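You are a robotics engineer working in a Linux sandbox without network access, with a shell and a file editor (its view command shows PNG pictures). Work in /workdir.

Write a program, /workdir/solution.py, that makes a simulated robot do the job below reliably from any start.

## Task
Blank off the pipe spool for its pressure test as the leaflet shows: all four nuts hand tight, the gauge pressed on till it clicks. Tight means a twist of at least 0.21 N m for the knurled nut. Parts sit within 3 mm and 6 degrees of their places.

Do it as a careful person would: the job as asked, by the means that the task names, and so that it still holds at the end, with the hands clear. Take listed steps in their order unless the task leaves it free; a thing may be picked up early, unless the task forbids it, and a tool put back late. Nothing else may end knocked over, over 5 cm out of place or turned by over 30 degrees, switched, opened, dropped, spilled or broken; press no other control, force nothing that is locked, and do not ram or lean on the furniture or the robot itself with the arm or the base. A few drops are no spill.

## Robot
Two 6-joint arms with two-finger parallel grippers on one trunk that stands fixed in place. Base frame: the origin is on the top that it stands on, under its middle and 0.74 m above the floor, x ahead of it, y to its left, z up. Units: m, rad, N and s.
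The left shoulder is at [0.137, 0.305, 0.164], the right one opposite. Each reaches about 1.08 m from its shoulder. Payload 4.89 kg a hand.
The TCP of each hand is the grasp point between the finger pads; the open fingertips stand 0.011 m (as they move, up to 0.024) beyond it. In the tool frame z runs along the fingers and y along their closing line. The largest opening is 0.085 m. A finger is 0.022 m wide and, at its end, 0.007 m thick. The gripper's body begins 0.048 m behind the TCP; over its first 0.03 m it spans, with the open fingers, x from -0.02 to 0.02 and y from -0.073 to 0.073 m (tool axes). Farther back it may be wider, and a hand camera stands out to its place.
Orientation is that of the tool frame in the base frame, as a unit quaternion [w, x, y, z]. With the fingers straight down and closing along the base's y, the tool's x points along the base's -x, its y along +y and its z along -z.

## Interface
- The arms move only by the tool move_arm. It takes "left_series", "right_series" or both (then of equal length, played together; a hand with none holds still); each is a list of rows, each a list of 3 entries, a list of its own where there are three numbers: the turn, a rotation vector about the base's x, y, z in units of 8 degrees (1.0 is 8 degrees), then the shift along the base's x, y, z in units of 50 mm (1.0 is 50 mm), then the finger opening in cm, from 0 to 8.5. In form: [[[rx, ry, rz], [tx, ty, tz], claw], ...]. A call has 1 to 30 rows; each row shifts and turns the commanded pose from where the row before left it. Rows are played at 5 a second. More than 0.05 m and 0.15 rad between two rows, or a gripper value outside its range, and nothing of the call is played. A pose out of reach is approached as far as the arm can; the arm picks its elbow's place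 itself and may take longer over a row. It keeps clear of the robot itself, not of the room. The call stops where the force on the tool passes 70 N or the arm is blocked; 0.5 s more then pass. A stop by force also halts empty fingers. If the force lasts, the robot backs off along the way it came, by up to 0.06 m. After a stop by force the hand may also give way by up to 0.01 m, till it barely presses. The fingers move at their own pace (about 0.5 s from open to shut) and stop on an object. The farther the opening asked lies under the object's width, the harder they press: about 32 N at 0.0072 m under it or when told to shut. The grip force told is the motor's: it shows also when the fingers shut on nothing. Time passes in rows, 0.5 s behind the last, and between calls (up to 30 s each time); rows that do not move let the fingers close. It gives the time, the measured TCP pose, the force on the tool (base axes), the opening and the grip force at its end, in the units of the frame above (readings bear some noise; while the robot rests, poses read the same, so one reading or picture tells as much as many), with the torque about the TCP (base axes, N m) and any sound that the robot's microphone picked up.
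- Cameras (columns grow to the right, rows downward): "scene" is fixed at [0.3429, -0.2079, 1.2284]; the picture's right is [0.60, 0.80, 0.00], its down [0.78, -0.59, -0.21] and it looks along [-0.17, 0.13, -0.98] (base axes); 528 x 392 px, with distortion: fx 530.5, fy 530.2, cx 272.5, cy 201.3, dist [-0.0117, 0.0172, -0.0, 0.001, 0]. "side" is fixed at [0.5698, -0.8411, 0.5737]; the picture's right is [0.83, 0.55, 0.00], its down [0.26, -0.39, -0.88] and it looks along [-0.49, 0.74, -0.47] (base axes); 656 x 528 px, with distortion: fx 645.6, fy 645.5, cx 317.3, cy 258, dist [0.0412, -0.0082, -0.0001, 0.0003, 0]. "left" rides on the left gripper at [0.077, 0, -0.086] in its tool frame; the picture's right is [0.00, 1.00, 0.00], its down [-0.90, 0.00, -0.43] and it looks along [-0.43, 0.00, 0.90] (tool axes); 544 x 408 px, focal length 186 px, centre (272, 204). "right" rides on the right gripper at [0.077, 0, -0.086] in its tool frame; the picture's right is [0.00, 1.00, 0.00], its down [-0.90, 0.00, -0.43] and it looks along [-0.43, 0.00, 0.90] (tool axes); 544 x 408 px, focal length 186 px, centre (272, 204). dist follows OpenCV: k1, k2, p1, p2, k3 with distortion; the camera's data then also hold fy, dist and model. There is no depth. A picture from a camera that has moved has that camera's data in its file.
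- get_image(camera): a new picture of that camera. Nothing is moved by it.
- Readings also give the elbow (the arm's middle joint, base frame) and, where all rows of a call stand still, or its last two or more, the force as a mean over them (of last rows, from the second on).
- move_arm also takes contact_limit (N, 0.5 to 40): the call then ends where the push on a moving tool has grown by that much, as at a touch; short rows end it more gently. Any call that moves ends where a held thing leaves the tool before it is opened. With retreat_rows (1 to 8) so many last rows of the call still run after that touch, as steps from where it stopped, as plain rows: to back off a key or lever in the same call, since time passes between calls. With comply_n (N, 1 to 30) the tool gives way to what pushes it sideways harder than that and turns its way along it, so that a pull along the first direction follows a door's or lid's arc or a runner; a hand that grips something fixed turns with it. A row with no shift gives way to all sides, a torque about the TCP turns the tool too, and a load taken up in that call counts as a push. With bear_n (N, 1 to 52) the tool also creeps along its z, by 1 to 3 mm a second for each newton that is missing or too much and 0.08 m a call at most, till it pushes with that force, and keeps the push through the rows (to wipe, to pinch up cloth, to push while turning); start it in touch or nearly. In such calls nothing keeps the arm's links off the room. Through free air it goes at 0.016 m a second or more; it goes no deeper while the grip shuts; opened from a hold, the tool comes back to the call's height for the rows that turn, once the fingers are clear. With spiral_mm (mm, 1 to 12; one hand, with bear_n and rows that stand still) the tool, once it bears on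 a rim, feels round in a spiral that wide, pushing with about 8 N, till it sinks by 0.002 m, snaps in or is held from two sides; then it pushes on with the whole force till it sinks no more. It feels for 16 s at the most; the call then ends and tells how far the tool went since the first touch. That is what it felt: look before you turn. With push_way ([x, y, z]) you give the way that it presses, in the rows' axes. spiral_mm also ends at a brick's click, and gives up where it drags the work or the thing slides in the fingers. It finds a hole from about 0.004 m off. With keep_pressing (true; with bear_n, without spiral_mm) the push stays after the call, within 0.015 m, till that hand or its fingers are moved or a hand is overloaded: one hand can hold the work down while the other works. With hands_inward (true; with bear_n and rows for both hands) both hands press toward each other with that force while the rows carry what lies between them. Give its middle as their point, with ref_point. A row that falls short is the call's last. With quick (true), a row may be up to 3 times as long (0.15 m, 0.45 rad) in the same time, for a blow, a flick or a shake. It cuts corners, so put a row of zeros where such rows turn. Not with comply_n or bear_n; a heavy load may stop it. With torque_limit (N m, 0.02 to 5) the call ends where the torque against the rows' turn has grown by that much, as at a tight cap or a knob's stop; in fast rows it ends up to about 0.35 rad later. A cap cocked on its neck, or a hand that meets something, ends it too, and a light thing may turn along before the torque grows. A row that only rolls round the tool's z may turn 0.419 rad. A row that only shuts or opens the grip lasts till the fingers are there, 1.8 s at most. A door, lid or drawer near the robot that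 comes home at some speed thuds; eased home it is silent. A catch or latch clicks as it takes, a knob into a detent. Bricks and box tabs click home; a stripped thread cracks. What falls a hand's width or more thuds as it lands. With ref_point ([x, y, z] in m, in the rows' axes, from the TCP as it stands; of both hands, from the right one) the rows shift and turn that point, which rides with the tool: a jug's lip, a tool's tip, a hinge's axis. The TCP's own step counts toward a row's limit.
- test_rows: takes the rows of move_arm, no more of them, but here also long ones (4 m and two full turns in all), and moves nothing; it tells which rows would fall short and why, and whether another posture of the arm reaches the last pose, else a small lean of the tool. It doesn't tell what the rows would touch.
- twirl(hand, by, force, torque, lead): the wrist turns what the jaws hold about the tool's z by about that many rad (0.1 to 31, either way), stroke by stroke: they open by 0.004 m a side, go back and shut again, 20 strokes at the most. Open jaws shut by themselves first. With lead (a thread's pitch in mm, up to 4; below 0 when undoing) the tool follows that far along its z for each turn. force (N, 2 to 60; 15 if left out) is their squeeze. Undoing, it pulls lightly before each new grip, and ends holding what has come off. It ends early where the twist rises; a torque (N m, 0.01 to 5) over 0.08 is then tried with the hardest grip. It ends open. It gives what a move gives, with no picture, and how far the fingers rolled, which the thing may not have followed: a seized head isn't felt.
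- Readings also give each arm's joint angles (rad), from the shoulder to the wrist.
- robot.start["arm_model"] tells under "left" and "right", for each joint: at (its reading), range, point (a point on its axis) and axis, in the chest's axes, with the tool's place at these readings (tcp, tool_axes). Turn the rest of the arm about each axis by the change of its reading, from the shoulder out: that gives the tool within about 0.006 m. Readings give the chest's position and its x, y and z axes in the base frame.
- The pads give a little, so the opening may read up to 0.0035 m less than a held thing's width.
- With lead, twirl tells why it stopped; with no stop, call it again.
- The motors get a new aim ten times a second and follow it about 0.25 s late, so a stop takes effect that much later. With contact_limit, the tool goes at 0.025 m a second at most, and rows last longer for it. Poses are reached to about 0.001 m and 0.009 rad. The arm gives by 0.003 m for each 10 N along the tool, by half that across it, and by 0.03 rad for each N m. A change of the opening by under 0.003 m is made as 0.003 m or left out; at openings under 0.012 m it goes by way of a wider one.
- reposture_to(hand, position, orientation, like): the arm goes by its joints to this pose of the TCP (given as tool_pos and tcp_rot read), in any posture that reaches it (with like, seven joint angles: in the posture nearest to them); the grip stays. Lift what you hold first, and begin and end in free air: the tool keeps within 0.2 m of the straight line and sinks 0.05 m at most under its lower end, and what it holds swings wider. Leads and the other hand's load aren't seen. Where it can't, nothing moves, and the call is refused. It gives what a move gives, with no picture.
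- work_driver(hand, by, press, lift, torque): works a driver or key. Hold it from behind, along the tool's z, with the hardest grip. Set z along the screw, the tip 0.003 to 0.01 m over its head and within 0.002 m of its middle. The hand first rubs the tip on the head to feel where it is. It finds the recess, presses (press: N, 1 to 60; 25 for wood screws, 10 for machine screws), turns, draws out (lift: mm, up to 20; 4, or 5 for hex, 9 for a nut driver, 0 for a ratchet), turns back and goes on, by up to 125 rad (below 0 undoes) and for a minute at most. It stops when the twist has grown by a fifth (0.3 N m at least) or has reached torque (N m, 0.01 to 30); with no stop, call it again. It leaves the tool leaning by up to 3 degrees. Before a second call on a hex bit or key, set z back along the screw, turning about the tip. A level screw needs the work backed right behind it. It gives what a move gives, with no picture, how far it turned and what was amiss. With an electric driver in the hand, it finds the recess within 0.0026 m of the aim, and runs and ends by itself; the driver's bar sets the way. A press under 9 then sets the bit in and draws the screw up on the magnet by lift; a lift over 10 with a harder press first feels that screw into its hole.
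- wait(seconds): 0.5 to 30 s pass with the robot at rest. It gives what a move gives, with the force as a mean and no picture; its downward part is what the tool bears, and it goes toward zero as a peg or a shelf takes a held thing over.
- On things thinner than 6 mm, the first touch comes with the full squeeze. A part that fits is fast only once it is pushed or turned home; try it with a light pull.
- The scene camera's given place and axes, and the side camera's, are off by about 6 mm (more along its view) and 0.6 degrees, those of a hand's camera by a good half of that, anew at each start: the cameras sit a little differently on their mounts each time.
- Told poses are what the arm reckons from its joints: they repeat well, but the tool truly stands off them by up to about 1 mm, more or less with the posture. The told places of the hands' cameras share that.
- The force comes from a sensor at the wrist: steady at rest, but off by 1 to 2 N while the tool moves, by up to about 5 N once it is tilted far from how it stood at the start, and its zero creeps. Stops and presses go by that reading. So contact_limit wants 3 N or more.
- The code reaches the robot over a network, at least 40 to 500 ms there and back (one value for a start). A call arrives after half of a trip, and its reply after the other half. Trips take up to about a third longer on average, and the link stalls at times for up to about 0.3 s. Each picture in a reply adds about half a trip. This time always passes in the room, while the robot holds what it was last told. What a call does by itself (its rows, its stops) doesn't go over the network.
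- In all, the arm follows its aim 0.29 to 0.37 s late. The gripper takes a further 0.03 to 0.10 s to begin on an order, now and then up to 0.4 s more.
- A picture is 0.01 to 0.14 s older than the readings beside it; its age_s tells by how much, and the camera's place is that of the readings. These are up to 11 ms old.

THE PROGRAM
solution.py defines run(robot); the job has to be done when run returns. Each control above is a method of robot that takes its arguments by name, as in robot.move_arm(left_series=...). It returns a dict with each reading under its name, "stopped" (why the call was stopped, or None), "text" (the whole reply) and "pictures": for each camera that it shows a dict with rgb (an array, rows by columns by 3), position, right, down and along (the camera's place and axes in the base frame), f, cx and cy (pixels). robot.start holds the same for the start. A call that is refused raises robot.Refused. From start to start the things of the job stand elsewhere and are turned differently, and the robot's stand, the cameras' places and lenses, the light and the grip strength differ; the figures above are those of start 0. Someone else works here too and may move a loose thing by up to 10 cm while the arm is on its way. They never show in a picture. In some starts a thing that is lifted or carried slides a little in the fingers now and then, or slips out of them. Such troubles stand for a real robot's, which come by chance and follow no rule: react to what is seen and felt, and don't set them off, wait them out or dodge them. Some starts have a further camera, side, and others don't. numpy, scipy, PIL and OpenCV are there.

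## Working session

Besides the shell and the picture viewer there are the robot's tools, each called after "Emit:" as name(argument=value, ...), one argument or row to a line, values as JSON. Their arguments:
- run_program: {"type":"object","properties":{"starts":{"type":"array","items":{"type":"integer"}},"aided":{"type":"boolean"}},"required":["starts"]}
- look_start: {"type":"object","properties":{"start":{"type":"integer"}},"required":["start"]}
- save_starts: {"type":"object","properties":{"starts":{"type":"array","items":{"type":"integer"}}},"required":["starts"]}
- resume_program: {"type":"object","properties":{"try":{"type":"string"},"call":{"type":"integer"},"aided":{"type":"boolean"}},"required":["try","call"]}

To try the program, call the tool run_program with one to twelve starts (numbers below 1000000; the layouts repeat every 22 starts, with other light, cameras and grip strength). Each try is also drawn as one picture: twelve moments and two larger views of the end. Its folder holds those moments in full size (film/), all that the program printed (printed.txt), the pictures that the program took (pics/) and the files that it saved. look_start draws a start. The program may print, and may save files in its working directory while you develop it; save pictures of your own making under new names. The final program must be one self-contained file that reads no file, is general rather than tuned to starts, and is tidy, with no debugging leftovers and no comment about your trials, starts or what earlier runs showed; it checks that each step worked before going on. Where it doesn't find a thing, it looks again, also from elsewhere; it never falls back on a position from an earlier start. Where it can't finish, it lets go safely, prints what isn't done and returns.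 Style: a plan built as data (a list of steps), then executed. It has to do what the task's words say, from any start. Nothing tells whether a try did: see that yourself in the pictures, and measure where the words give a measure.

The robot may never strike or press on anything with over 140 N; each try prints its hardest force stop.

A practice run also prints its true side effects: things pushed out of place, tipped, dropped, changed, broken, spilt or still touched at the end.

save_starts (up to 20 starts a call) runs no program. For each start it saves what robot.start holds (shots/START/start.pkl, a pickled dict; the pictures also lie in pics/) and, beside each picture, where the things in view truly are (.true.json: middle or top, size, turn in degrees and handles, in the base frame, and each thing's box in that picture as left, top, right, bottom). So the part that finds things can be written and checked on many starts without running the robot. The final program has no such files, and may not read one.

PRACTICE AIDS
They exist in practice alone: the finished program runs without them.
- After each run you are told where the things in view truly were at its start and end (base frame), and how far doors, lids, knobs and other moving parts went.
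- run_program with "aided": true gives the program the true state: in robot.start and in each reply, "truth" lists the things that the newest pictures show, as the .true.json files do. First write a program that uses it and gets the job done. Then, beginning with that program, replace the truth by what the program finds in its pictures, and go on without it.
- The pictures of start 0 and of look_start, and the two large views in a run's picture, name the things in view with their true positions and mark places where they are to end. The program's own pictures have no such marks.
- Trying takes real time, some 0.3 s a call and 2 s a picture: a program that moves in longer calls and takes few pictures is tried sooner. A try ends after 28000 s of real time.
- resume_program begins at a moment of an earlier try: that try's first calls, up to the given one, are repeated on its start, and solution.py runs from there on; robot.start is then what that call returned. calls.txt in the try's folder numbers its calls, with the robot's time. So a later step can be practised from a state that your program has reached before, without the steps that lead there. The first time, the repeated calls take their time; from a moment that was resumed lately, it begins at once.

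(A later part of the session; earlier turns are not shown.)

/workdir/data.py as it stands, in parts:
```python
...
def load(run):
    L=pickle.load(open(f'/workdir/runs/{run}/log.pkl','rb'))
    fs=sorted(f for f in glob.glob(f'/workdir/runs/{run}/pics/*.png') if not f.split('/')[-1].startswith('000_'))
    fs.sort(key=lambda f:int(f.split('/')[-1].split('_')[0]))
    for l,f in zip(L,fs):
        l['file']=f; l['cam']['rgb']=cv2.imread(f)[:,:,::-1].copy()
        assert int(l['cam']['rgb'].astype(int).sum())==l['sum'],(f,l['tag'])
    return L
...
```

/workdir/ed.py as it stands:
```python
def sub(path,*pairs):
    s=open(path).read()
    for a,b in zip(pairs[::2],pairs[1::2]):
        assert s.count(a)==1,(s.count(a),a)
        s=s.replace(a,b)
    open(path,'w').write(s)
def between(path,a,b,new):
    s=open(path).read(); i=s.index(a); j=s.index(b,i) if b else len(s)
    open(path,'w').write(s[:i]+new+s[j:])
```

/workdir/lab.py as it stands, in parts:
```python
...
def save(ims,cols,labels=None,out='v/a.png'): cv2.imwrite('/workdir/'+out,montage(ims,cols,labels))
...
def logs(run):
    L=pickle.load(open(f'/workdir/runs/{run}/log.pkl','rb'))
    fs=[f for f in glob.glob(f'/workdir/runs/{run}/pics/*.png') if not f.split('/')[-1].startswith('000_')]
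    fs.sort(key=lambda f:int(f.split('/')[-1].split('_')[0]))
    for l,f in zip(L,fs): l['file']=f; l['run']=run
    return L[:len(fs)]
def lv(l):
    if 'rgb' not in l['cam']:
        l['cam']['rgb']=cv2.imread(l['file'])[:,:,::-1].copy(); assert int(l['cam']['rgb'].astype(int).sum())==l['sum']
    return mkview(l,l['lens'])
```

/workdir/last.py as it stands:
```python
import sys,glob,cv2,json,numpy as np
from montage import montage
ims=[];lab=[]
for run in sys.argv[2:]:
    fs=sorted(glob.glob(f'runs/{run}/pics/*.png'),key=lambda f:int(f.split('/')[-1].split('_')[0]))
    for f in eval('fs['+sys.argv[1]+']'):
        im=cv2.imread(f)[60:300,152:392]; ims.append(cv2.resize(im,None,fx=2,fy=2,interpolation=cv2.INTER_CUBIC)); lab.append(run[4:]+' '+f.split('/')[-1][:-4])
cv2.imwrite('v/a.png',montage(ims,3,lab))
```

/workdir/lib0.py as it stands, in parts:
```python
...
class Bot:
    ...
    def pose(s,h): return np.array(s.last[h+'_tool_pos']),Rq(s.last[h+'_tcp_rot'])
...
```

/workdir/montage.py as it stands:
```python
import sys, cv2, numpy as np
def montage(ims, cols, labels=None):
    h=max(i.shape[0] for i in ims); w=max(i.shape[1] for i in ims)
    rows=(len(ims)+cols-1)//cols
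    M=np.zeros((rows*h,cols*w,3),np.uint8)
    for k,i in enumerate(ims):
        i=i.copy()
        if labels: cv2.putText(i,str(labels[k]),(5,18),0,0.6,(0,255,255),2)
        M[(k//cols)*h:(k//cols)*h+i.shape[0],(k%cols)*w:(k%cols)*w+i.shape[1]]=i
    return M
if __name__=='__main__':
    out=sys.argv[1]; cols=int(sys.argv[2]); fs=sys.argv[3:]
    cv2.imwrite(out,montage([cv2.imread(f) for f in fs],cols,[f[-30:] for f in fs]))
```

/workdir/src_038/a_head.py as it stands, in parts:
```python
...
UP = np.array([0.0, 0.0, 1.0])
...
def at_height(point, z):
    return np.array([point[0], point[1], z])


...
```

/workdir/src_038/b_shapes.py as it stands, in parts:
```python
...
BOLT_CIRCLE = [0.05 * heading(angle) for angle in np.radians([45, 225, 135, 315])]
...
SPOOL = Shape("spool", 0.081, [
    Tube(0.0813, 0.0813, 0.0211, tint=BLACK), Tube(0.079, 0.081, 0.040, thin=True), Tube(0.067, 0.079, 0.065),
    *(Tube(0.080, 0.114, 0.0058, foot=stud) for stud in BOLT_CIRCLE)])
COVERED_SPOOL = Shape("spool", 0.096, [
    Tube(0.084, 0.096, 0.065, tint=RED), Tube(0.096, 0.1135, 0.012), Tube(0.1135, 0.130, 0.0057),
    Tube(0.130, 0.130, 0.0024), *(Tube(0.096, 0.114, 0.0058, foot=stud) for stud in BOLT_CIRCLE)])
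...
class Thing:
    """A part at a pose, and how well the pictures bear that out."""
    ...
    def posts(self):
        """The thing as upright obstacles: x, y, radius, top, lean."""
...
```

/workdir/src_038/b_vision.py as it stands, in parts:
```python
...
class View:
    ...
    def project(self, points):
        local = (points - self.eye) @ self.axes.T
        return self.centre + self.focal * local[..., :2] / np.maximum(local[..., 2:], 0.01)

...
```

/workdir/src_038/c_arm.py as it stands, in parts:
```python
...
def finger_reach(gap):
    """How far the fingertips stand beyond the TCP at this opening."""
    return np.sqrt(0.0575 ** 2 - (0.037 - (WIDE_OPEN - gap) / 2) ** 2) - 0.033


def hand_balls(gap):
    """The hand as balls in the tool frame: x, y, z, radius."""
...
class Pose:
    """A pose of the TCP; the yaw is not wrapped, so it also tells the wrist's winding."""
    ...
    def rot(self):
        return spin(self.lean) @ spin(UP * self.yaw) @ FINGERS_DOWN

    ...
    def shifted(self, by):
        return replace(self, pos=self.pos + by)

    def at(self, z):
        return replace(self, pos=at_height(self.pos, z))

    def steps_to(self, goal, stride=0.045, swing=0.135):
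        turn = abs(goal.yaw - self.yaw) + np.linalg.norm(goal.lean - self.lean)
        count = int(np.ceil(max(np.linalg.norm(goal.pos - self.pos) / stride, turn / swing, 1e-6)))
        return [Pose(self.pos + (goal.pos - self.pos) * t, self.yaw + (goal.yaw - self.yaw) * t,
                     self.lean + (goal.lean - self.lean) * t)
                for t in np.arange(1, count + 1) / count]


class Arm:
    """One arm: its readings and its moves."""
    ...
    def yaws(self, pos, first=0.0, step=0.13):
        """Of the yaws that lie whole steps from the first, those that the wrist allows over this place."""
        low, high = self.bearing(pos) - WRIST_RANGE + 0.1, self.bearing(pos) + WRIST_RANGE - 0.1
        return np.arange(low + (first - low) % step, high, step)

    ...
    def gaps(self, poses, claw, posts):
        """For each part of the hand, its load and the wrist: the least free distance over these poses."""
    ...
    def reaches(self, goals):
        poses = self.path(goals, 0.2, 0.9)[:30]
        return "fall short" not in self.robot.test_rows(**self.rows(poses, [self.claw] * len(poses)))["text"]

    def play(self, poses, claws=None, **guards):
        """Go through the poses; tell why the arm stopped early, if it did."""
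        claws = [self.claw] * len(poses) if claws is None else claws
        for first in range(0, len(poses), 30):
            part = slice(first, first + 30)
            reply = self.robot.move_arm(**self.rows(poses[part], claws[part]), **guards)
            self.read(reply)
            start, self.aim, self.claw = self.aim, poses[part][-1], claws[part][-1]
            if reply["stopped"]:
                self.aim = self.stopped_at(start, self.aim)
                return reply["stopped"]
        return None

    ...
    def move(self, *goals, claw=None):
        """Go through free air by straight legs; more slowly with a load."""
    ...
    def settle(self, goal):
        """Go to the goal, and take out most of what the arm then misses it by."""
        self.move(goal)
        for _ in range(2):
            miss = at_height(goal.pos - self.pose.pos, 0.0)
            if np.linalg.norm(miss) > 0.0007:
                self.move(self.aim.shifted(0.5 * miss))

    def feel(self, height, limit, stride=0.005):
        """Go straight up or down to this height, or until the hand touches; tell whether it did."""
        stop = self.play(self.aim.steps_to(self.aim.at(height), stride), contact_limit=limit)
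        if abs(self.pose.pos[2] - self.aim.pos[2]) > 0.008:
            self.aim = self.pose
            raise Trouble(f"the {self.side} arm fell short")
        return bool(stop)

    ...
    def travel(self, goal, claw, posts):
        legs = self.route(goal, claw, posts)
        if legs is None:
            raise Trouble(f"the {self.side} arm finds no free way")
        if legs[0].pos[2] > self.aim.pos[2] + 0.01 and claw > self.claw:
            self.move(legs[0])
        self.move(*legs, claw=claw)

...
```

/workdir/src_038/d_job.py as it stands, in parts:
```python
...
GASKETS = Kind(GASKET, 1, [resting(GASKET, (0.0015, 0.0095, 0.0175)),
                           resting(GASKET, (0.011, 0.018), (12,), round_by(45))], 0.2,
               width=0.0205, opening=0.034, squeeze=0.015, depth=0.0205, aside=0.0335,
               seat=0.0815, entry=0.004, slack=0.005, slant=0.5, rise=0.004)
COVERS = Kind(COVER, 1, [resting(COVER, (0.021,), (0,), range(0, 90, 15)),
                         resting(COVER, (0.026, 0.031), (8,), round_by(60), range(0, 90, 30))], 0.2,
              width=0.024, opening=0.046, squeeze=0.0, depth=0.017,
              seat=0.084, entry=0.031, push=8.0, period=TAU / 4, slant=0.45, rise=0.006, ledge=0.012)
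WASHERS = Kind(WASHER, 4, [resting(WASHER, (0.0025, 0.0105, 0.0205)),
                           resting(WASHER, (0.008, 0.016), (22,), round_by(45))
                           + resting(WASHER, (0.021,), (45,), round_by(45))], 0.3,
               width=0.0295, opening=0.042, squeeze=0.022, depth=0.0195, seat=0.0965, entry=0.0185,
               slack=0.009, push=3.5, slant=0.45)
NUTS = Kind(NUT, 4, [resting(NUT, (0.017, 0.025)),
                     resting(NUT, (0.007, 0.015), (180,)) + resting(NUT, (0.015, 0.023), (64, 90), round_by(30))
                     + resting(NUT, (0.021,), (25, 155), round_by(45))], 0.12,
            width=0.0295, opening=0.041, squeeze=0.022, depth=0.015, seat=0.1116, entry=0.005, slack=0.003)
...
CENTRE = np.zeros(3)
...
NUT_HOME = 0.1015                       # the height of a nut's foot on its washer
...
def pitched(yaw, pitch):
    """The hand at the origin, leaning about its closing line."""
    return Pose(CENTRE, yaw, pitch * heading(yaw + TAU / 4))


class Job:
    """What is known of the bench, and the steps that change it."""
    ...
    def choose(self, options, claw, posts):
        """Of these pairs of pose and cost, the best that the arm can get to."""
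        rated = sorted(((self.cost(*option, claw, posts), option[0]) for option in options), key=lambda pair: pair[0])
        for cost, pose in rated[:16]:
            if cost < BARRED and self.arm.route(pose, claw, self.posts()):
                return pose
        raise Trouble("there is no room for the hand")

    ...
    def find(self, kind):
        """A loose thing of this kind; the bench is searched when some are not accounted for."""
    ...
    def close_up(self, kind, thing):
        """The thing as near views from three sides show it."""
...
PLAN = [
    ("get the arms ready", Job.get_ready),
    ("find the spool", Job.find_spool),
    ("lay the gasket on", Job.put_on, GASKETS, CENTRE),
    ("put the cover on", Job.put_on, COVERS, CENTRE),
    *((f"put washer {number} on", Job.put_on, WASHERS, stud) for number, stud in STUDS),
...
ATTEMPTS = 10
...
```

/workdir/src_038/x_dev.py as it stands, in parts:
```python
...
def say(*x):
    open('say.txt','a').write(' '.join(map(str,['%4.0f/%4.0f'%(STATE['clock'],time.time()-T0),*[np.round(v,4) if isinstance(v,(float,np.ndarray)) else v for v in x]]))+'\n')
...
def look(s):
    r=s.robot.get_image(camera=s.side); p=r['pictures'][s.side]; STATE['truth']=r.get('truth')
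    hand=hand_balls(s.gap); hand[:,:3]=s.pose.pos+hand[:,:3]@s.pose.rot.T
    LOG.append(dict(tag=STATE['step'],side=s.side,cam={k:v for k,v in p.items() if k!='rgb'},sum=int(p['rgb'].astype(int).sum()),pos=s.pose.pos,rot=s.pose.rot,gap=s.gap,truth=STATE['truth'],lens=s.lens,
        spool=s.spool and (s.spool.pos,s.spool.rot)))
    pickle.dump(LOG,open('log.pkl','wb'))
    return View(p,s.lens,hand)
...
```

View /workdir/v/a.png

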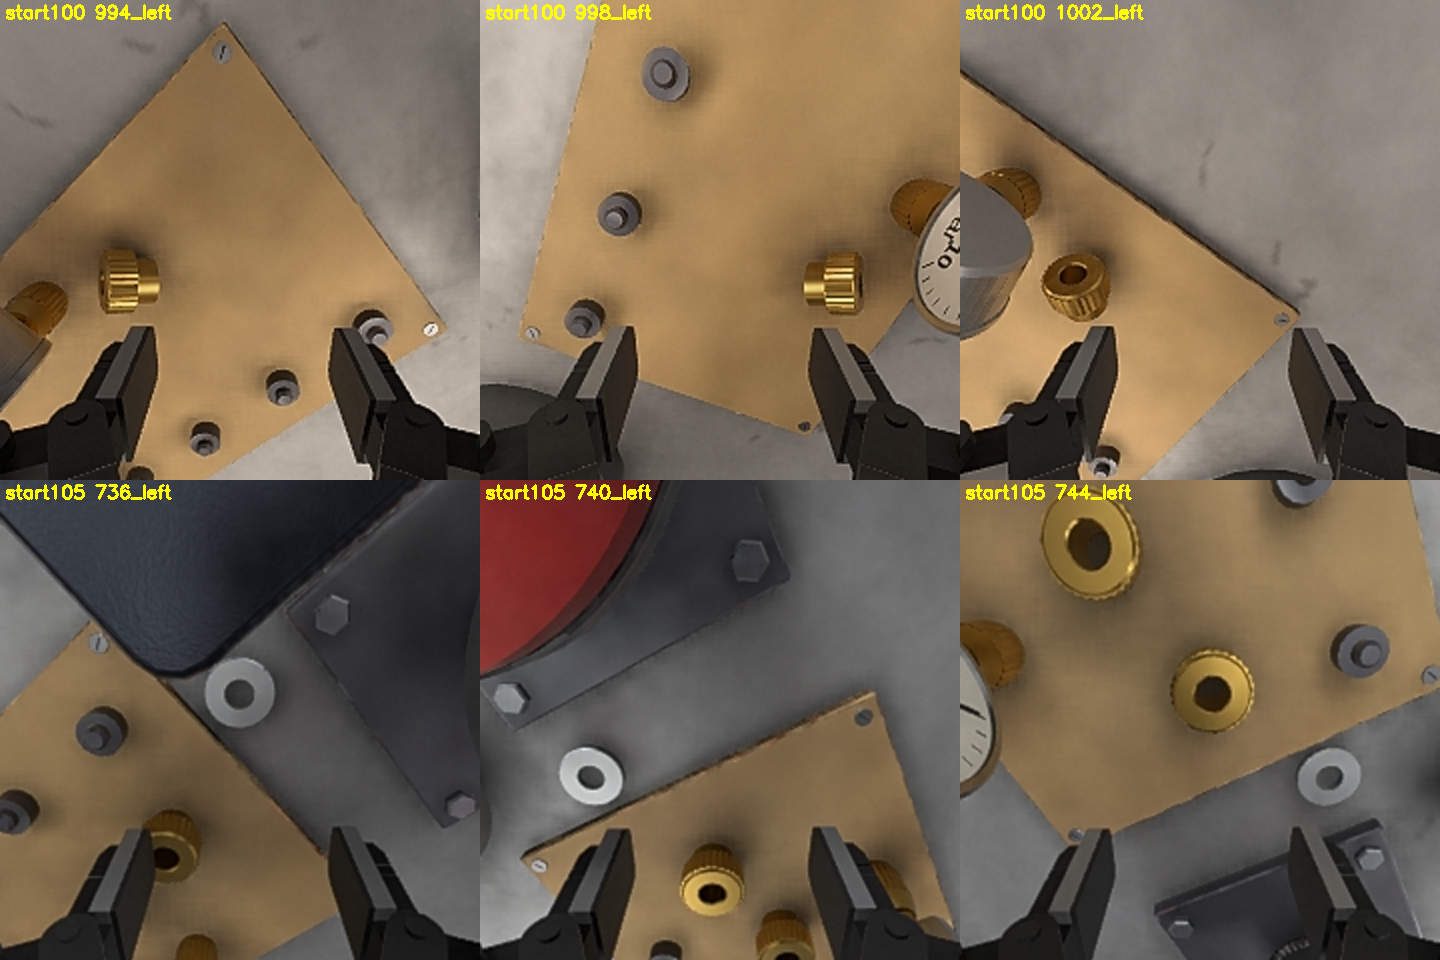

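```bash
cd /workdir && cat > src/x_res.py <<'E'

_init=Job.__init__
def init(s,robot):
    if 'arm_model' not in robot.start:
        say('no model'); robot.start['arm_model']=MODEL
    _init(s,robot)
    s.arm,s.other=sorted((s.arm,s.other),key=lambda a:abs(a.pose.pos[1])+abs(a.pose.pos[0]-.15))
    s.fitted=[Thing(k.shape,at_height(p,z or k.seat)) for k,p,z in FITTED]
Job.__init__=init
def fit_list(w,n):
    return [(GASKETS,CENTRE,0),(COVERS,CENTRE,0)]+[(WASHERS,p,0) for p in BOLT_CIRCLE[:w]]+[(NUTS,p,NUT_HOME) for p in BOLT_CIRCLE[:n]]
def only(*titles):
    PLAN[:]=[('up',Job.let_go)]+[p for p in PLAN if p[0] in ('find the spool',*titles)]
E
cat > res.sh <<'E'
#!/bin/sh
# res.sh START "python code"
cd /workdir && python - "$1" "$2" <<'P'
import sys,pickle,glob
f=glob.glob(f'shots/{sys.argv[1]}/start.pkl')
m=pickle.load(open(f[0],'rb'))['arm_model'] if f else None
open('src/x_tmp.py','w').write(f'\nMODEL={m!r}\n{sys.argv[2]}\n')
P
./mk.sh x_dev.py x_res.py x_tmp.py
E
chmod +x res.sh; sed -n '/^6[0-9][0-9] /p' runs/039_start100/calls.txt | tr '\n' ';' | sed 's/ s / /g;s/test_rows/t/g;s/move_arm/m/g;s/get_image/I/g' | cut -c1-1500
```

```text
600 1094.4 t;601 1096.4 m;602 1096.6 t;603 1096.8 t;604 1100.5 m;605 1101.7 m;606 1103.0 m;607 1103.3 t;608 1103.5 t;609 1105.1 m;610 1105.2 I;611 1105.8 t;612 1106.0 t;613 1110.6 m;614 1110.8 I;615 1111.1 t;616 1111.3 t;617 1112.3 m;618 1115.0 m;619 1115.1 I;620 1115.5 t;621 1115.8 t;622 1121.8 m;623 1122.0 I;624 1152.2 t;625 1152.4 t;626 1155.4 m;627 1155.6 I;628 1156.2 t;629 1156.4 t;630 1162.2 m;631 1162.4 I;632 1163.0 t;633 1163.2 t;634 1167.0 m;635 1167.2 I;636 1171.0 t;637 1171.2 t;638 1173.3 m;639 1174.3 m;640 1175.5 m;641 1177.6 m;642 1178.8 m;643 1180.3 m;644 1180.6 t;645 1180.8 t;646 1181.9 m;647 1184.5 m;648 1184.7 I;649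 1185.1 t;650 1185.3 t;651 1190.7 m;652 1190.9 I;653 1191.3 t;654 1191.6 t;655 1192.6 m;656 1195.2 m;657 1195.3 I;658 1195.8 t;659 1196.0 t;660 1202.0 m;661 1202.2 I;662 1232.4 t;663 1232.6 t;664 1235.4 m;665 1235.7 I;666 1236.3 t;667 1236.5 t;668 1242.3 m;669 1242.5 I;670 1243.1 t;671 1243.3 t;672 1247.1 m;673 1247.3 I;674 1250.8 t;675 1251.0 t;676 1253.0 m;677 1254.1 m;678 1255.1 m;679 1256.1 m;680 1258.3 m;681 1259.5 m;682 1260.9 m;683 1261.3 t;684 1261.5 t;685 1262.5 m;686 1265.1 m;687 1265.3 I;688 1265.8 t;689 1266.0 t;690 1271.4 m;691 1271.6 I;692 1272.0 t;693 1272.2 t;694 1273.2 m;695 1275.7 m;696 1275.8 I;697 1276.2 t;698 1276.3 t;699 1282.4 m;
```

Emit:
save_starts(
  starts=[100,105],
)

```text
shots/100: start.pkl, pics/000_scene.true.json, pics/000_right.true.json, pics/000_left.true.json, pics/000_side.true.json
shots/105: start.pkl, pics/000_scene.true.json, pics/000_right.true.json, pics/000_left.true.json, pics/000_side.true.json
```

```bash
cd /workdir && ./res.sh 100 "FITTED=fit_list(4,3); only('put nut 4 on'); ATTEMPTS=2"
```

```text
1629 ../solution.py
```

Emit:
resume_program(
  try="runs/039_start100",
  call=643,
  aided=true,
)

```text
start 100: the program ran to its end; ended at 1206 s after 17 calls; force stops 0; side effects: none; picture: runs/041_start100/film.png
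truly, at the start (base frame, m): fibre gasket middle [0.22, 0.286, 0.018], turned -89.0 degrees; test cover middle [0.016, 0.265, 0.023], turned -125.0 degrees; thick washer middle [0.073, -0.087, 0.021], turned -90.0 degrees; thick washer middle [0.073, -0.149, 0.021], turned -90.0 degrees; thick washer middle [0.073, -0.211, 0.021], turned -90.0 degrees; thick washer middle [0.073, -0.273, 0.021], turned -90.0 degrees; knurled nut middle [0.12, -0.087, 0.02], turned -88.0 degrees; knurled nut middle [0.125, -0.145, 0.02], turned -104.0 degrees; knurled nut middle [0.152, -0.2, 0.02], turned -75.0 degrees; knurled nut middle [0.192, -0.256, 0.02], turned -83.0 degrees; pressure gauge middle [0.199, -0.15, 0.059], turned -90.0 degrees; leaflet middle [0.475, 0.161, 0.133], turned -106.0 degrees
truly, at the end (base frame, m): fibre gasket middle [0.149, 0.079, 0.083], turned -88.0 degrees; test cover middle [0.15, 0.081, 0.107], turned -90.0 degrees; thick washer middle [0.186, 0.116, 0.098], turned -23.0 degrees; thick washer middle [0.115, 0.045, 0.098], turned 90.0 degrees; thick washer middle [0.115, 0.116, 0.098], turned 174.0 degrees; thick washer middle [0.185, 0.045, 0.098], turned 129.0 degrees; knurled nut middle [0.185, 0.115, 0.113], turned -134.0 degrees; knurled nut middle [0.18, -0.199, 0.022], turned -42.0 degrees; knurled nut middle [0.115, 0.045, 0.113], turned -50.0 degrees; knurled nut middle [0.115, 0.115, 0.113], turned 91.0 degrees; pressure gauge middle [0.199, -0.15, 0.059], turned -90.0 degrees; leaflet middle [0.475, 0.161, 0.133], turned -106.0 degrees
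find the spool: the spool is not in view
find the spool: the spool is not in view
Not done: find the spool; put nut 4 on
```

```bash
cd /workdir && cat > e.py <<'E'
from ed import sub
sub('src/x_res.py',"Job.__init__=init","""    s.arm.spool=Thing(SPOOL,np.array(SPOOL_AT),score=1.0)
Job.__init__=init
SPOOL_AT=(.15,.08,0)""")
E
python e.py; ./res.sh 100 "FITTED=fit_list(4,3); only('put nut 4 on'); ATTEMPTS=2"
```

```text
1631 ../solution.py
```

Emit:
resume_program(
  try="runs/039_start100",
  call=643,
  aided=true,
)

```text
start 100: the program ran to its end; ended at 1369 s after 96 calls; force stops 0; side effects: none; picture: runs/042_start100/film.png
truly, at the start (base frame, m): fibre gasket middle [0.22, 0.286, 0.018], turned -89.0 degrees; test cover middle [0.016, 0.265, 0.023], turned -125.0 degrees; thick washer middle [0.073, -0.087, 0.021], turned -90.0 degrees; thick washer middle [0.073, -0.149, 0.021], turned -90.0 degrees; thick washer middle [0.073, -0.211, 0.021], turned -90.0 degrees; thick washer middle [0.073, -0.273, 0.021], turned -90.0 degrees; knurled nut middle [0.12, -0.087, 0.02], turned -88.0 degrees; knurled nut middle [0.125, -0.145, 0.02], turned -104.0 degrees; knurled nut middle [0.152, -0.2, 0.02], turned -75.0 degrees; knurled nut middle [0.192, -0.256, 0.02], turned -83.0 degrees; pressure gauge middle [0.199, -0.15, 0.059], turned -90.0 degrees; leaflet middle [0.475, 0.161, 0.133], turned -106.0 degrees
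truly, at the end (base frame, m): test cover middle [0.15, 0.081, 0.107], turned -90.0 degrees; thick washer middle [0.115, 0.045, 0.098], turned 90.0 degrees; thick washer middle [0.185, 0.045, 0.098], turned 129.0 degrees; knurled nut middle [0.185, 0.115, 0.113], turned -134.0 degrees; knurled nut middle [0.18, -0.199, 0.022], turned -42.0 degrees; knurled nut middle [0.115, 0.045, 0.113], turned -50.0 degrees; knurled nut middle [0.115, 0.115, 0.113], turned 91.0 degrees; pressure gauge middle [0.199, -0.15, 0.059], turned -90.0 degrees
put nut 4 on: the hand met something on its way down to the nut
put nut 4 on: the hand met something on its way down to the nut
Not done: put nut 4 on
```

```bash
cd /workdir && cut -c1-250 runs/$(ls runs | tail -1)/say.txt
```

```text
1180/   1 up
1182/   2   grip 0.085 0.0852
1183/   2 find the spool
1212/  30   calib [-1.8117  3.7554 -1.5694 -5.5552 -3.4693  3.4755] spool(0.1502 0.0813 0.0960 t0 y0 s0.22)
1212/  30 put nut 4 on
1229/  74   scan #7 31.2s gauge(0.1996 -0.1496 0.0764 t0 y0 s0.23) nut(0.1832 -0.1957 0.0230 t64 y36 s0.32) peg(0.0734 -0.0860 0.0160 t0 y-0 s0.44) peg(0.0730 -0.2102 0.0160 t0 y-0 s0.41) peg(0.0731 -0.1482 0.0160 t0 y0 s0.35) peg(0.0725 -0.2722 0.01
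1275/ 112   scan #10 3.0s nut(0.1831 -0.1955 0.0246 t66 y25 s0.20)
1275/ 112   close nut(0.1831 -0.1955 0.0246 t66 y25 s0.20) err [-0.6  0.8  0.5] true tilt 64 yaw -42.0
1284/ 119   feel 0.0396 True [ 0.1841 -0.1944  0.0675] y-2.50 l-5 [-0.7 -1.2  0. ]
1284/ 119 !! Trouble('the hand met something on its way down to the nut') @ ['put_on', 'fetch', 'pick'] [ 0.1841 -0.1944  0.0675] y-2.50 l-5
1284/ 119 get clear
1286/ 120   grip 0.0491 0.0491
1287/ 121 put nut 4 on
1298/ 131   shows #12 False nut(0.1812 0.0437 0.1274 t0 y0 s0.00) err [  0.7 -68.9  10.6] true tilt 0 yaw -134.0
1309/ 169   scan #14 28.7s gauge(0.1995 -0.1495 0.0784 t0 y0 s0.25) nut(0.1832 -0.1957 0.0247 t64 y25 s0.29) peg(0.0734 -0.0857 0.0160 t0 y0 s0.43) peg(0.0731 -0.2100 0.0160 t0 y-0 s0.43) peg(0.0731 -0.1479 0.0160 t0 y0 s0.40) peg(0.0725 -0.2719 0.01
1352/ 216   scan #17 2.8s nut(0.1833 -0.1957 0.0250 t66 y24 s0.24)
1352/ 216   close nut(0.1833 -0.1957 0.0250 t66 y24 s0.24) err [-0.4  0.6  0.9] true tilt 64 yaw -42.0
1362/ 226   feel 0.04 True [ 0.1838 -0.1947  0.0663] y-2.50 l-5 [-0.1 -0.5  0.2]
1362/ 226 !! Trouble('the hand met something on its way down to the nut') @ ['put_on', 'fetch', 'pick'] [ 0.1838 -0.1947  0.0663] y-2.50 l-5
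1362/ 226 get clear
1364/ 227   grip 0.0491 0.0491
1365/ 229 stand clear
1366/ 230   grip 0.0571 0.0571
```

```bash
cd /workdir && cat > t.py <<'E'
from lab import *
L=logs('042_start100'); lens=L[-1]['lens']
def ortho(v,c,z,half=0.12,n=480):
    a=np.linspace(half,-half,n); X,Y=np.meshgrid(a,a,indexing='ij')
    P=np.dstack([c[0]+X,c[1]+Y,np.full_like(X,z)])
    px=v.project(P).astype(np.float32)
    im=cv2.remap(np.ascontiguousarray(v.l['cam']['rgb'][:,:,::-1]),px,None,cv2.INTER_CUBIC)
    im=np.clip(im.astype(float)*1.4,0,255).astype(np.uint8)
    for k in np.arange(-0.1,0.11,0.02):
        u=int(round((half-k)/(2*half)*(n-1)))
        for j in np.arange(-0.1,0.11,0.02): cv2.circle(im,(u,int(round((half-j)/(2*half)*(n-1)))),1,(0,255,0),-1)
    return im
ims=[]
for i in (1,2,3,4,5,6):
    L[i]['lens']=lens; v=lv(L[i]); ims.append(ortho(v,(0.15,0.08),0.008)); print(v.eye)
save(ims,3,[str(i) for i in range(6)])
E
python t.py
```

```text
[0.23 0.05 0.26]
[0.2  0.15 0.32]
[0.1  0.15 0.26]
[0.07 0.04 0.32]
[ 0.16 -0.    0.26]
[ 0.24 -0.22  0.31]
```

View /workdir/v/a.png

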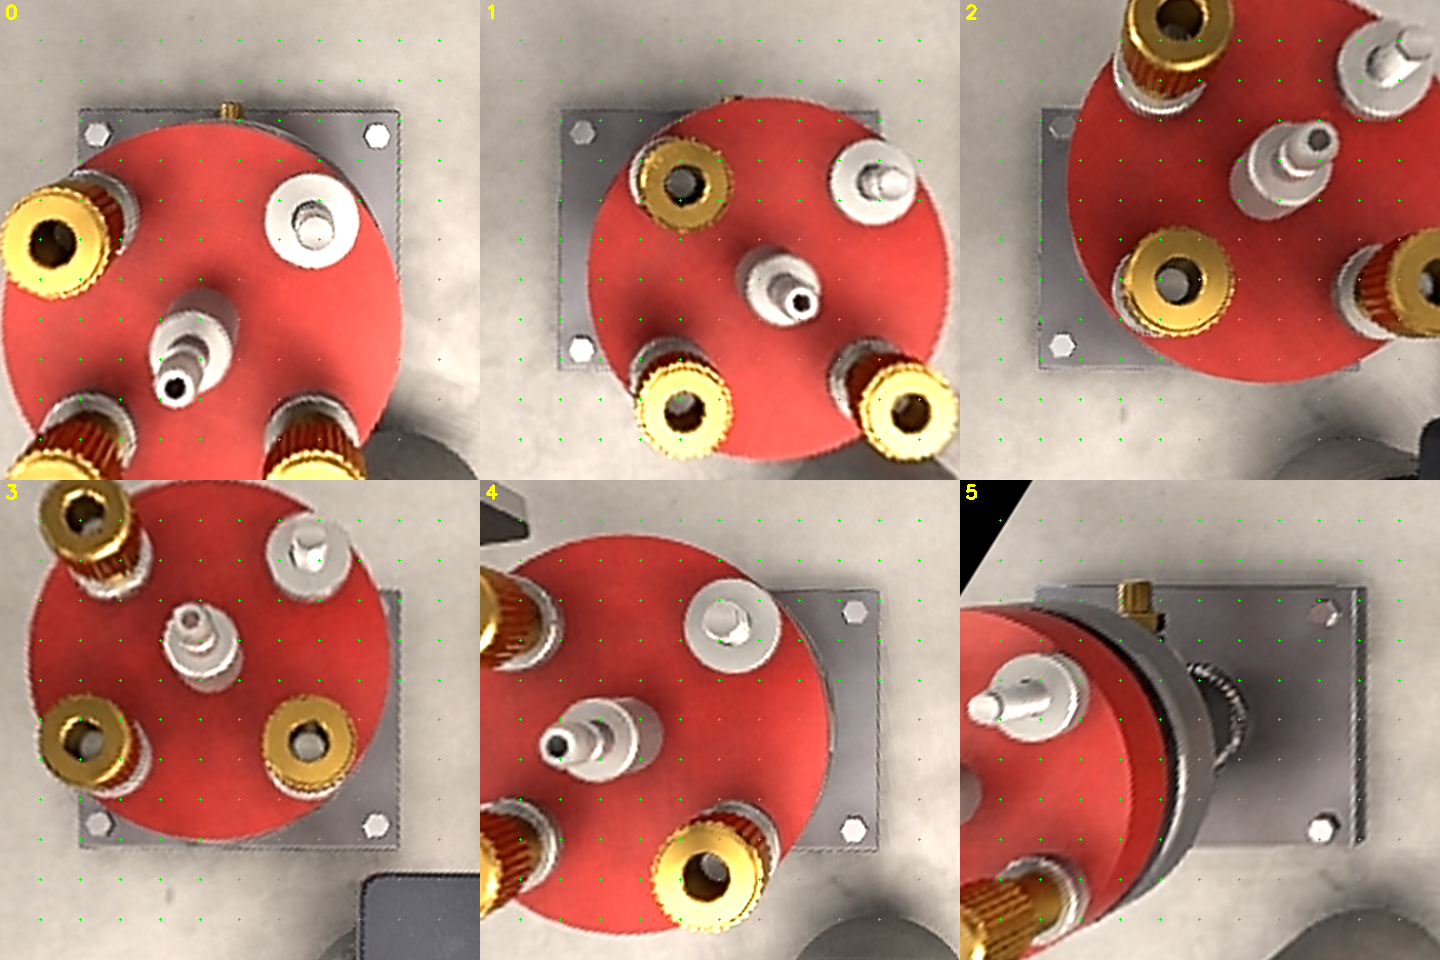

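```bash
cd /workdir && cat > /tmp/h.py <<'E'
FITTED=fit_list(3,0); ATTEMPTS=1
def test(s):
    kind=WASHERS
    for force,pitch,way in ((4,0.0,(0.05,0,0)),(2,0.3,(0.04,0,0)),(8,0.0,(0.0,0.02,0))):
        th=s.close_up(kind,s.find(kind)); arm=s.arm
        others=s.posts(but=th)
        opts=[]
        for yaw in arm.yaws(th.middle,0,0.3):
            p=pitched(yaw,pitch); p.pos=th.middle+UP*0.004-p.rot[:,2]*finger_reach(0)+UP*0.011*abs(np.sin(pitch)); opts.append((p,0.0))
        p=s.choose(opts,0.0,others)
        arm.travel(p.shifted(0.03*UP),0.0,s.posts()); arm.settle(p.shifted(0.02*UP))
        arm.feel(p.pos[2]-0.008,4.0)
        r=arm.play(arm.aim.steps_to(arm.aim.shifted(np.array(way)),0.005),bear_n=force,push_way=[0,0,-1]); say('drag',r,pz(arm.pose),arm.force)
        arm.aim=arm.pose; arm.move(arm.aim.at(0.12))
    th=s.close_up(kind,s.find(kind))
only(); PLAN.append(('test',test))
E
./res.sh 105 "$(cat /tmp/h.py)"; tail -12 runs/039_start105/calls.txt
```

```text
1646 ../solution.py
694 1064.9 s move_arm
695 1066.0 s move_arm
696 1067.0 s move_arm
697 1069.5 s move_arm
698 1070.7 s move_arm
699 1070.9 s test_rows
700 1072.2 s move_arm
701 1073.5 s move_arm
702 1074.9 s move_arm
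703 1076.1 s move_arm
704 1077.4 s move_arm
705 1078.8 s move_arm
```

Emit:
resume_program(
  try="runs/039_start105",
  call=703,
  aided=true,
)

```text
start 105: the program ran to its end; ended at 1236 s after 101 calls; force stops 0; side effects: none; picture: runs/043_start105/film.png
truly, at the start (base frame, m): fibre gasket middle [0.217, 0.284, 0.018], turned -86.0 degrees; test cover middle [0.009, 0.273, 0.023], turned -103.0 degrees; thick washer middle [0.073, -0.087, 0.021], turned -90.0 degrees; thick washer middle [0.073, -0.149, 0.021], turned -90.0 degrees; thick washer middle [0.073, -0.211, 0.021], turned -90.0 degrees; thick washer middle [0.073, -0.273, 0.021], turned -90.0 degrees; knurled nut middle [0.129, -0.102, 0.02], turned -99.0 degrees; knurled nut middle [0.142, -0.159, 0.02], turned -92.0 degrees; knurled nut middle [0.187, -0.234, 0.02], turned -106.0 degrees; knurled nut middle [0.129, -0.265, 0.02], turned -63.0 degrees; pressure gauge middle [0.199, -0.15, 0.059], turned -90.0 degrees; leaflet middle [0.449, -0.018, 0.133], turned -108.0 degrees
truly, at the end (base frame, m): 
test: the left arm was held up: it fell short
Not done: test
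```

```bash
cd /workdir && cut -c1-250 runs/$(ls runs | tail -1)/say.txt
```

```text
1076/1004 up
1078/1006   grip 0.085 0.0853
1079/1006 find the spool
1106/1033   calib [-0.7751 -3.3787  1.1708 -1.1575 -2.949  -4.9635] spool(0.1507 0.0808 0.0960 t0 y-1 s0.37)
1106/1033 test
1124/1052   scan #7 4.2s gauge(0.1988 -0.1498 0.0785 t0 y0 s0.24) nut(0.1871 -0.2342 0.0250 t0 y0 s0.38) nut(0.1287 -0.1021 0.0250 t0 y0 s0.33) nut(0.1295 -0.2647 0.0250 t0 y0 s0.31) nut(0.1421 -0.1594 0.0250 t0 y0 s0.28) washer(0.0986 -0.0317 0.0025
1146/1073   scan #10 1.5s washer(0.0992 -0.0317 0.0025 t0 y0 s0.72)
1146/1073   close washer(0.0992 -0.0317 0.0025 t0 y0 s0.72) 
1161/1088   feel 0.0228 True [ 0.0993 -0.0316  0.0362] y-3.90 l0 [-0.3  0.5 -0.1]
1163/1096 drag None [ 0.1493 -0.0323  0.0324] y-3.90 l0 [0.1 0.9 0.2]
1183/1119   scan #13 1.6s washer(0.0992 -0.0316 0.0025 t0 y0 s0.72)
1183/1119   close washer(0.0992 -0.0316 0.0025 t0 y0 s0.72) 
1192/1126   feel 0.0249 True [ 0.1039 -0.0374  0.031 ] y-0.90 l17 [0.8 0.8 1.5]
1194/1130 drag None [ 0.1433 -0.0378  0.0281] y-0.90 l17 [ 0.6  1.2 -0.1]
1216/1151   scan #16 1.6s washer(0.1064 -0.0321 0.0024 t0 y0 s0.71)
1216/1151   close washer(0.1064 -0.0321 0.0024 t0 y0 s0.71) 
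1227/1161   feel 0.0227 True [ 0.107  -0.033   0.0374] y-3.90 l0 [ 0.2 -0.2  0.6]
1228/1170 drag None [ 0.1056 -0.0261  0.0365] y-3.94 l-2 [ -7.  -50.5   2.5]
1230/1174 !! Trouble('the left arm was held up: it fell short') @ ['test', 'move'] [ 0.1065 -0.0123  0.1151] y-3.90 l0
1230/1174 get clear
1231/1175   grip 0.008 0.0079
1232/1176 stand clear
1233/1177   grip 0.0159 0.0158
```

```bash
cd /workdir && ls runs/043_start105/film; python last.py -3: 043_start105; cat > t.py <<'E'
from lab import *
L=logs('043_start105')
l=L[-1]; print(l['truth'])
s=pickle.load(open('shots/105/start.pkl','rb'))
class R: start=s
a=Arm(R,'left')
sp=Thing(COVERED_SPOOL,*l['spool'])
p=Pose(np.array([0.0993,-0.0316,0.0362]),-3.9)
g=a.gaps([p],0.0,sp.posts()); hb=hand_balls(0.0)
for k in np.argsort(g)[:6]: print(k,g[k]*1000,hb[k]*1000 if k<len(hb) else None, (p.pos+p.rot@hb[k,:3])*1000 if k<len(hb) else None)
E
python t.py
```

```text
00_0s.png
01_45s.png
02_90s.png
03_144s.png
04_207s.png
05_296s.png
06_414s.png
07_572s.png
08_793s.png
09_927s.png
10_1083s.png
11_1236s.png
[]
3 6.095017391578361 [   0.    0. -100.   43.] [ 99.3 -31.6 136.2]
17 8.705764831510185 [  0. -33. -66.  20.] [122.    -7.64 102.2 ]
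28 11.950178687717282 [  0.    18.   -30.76  17.  ] [ 86.92 -44.67  66.96]
7 12.963647914983264 [ 0.   -4.   20.24  4.  ] [102.05 -28.7   15.96]
18 12.963647914983264 [-7.    4.   20.24  4.  ] [ 91.47 -29.69  15.96]
19 12.963647914983264 [ 0.    4.   20.24  4.  ] [ 96.55 -34.5   15.96]
```

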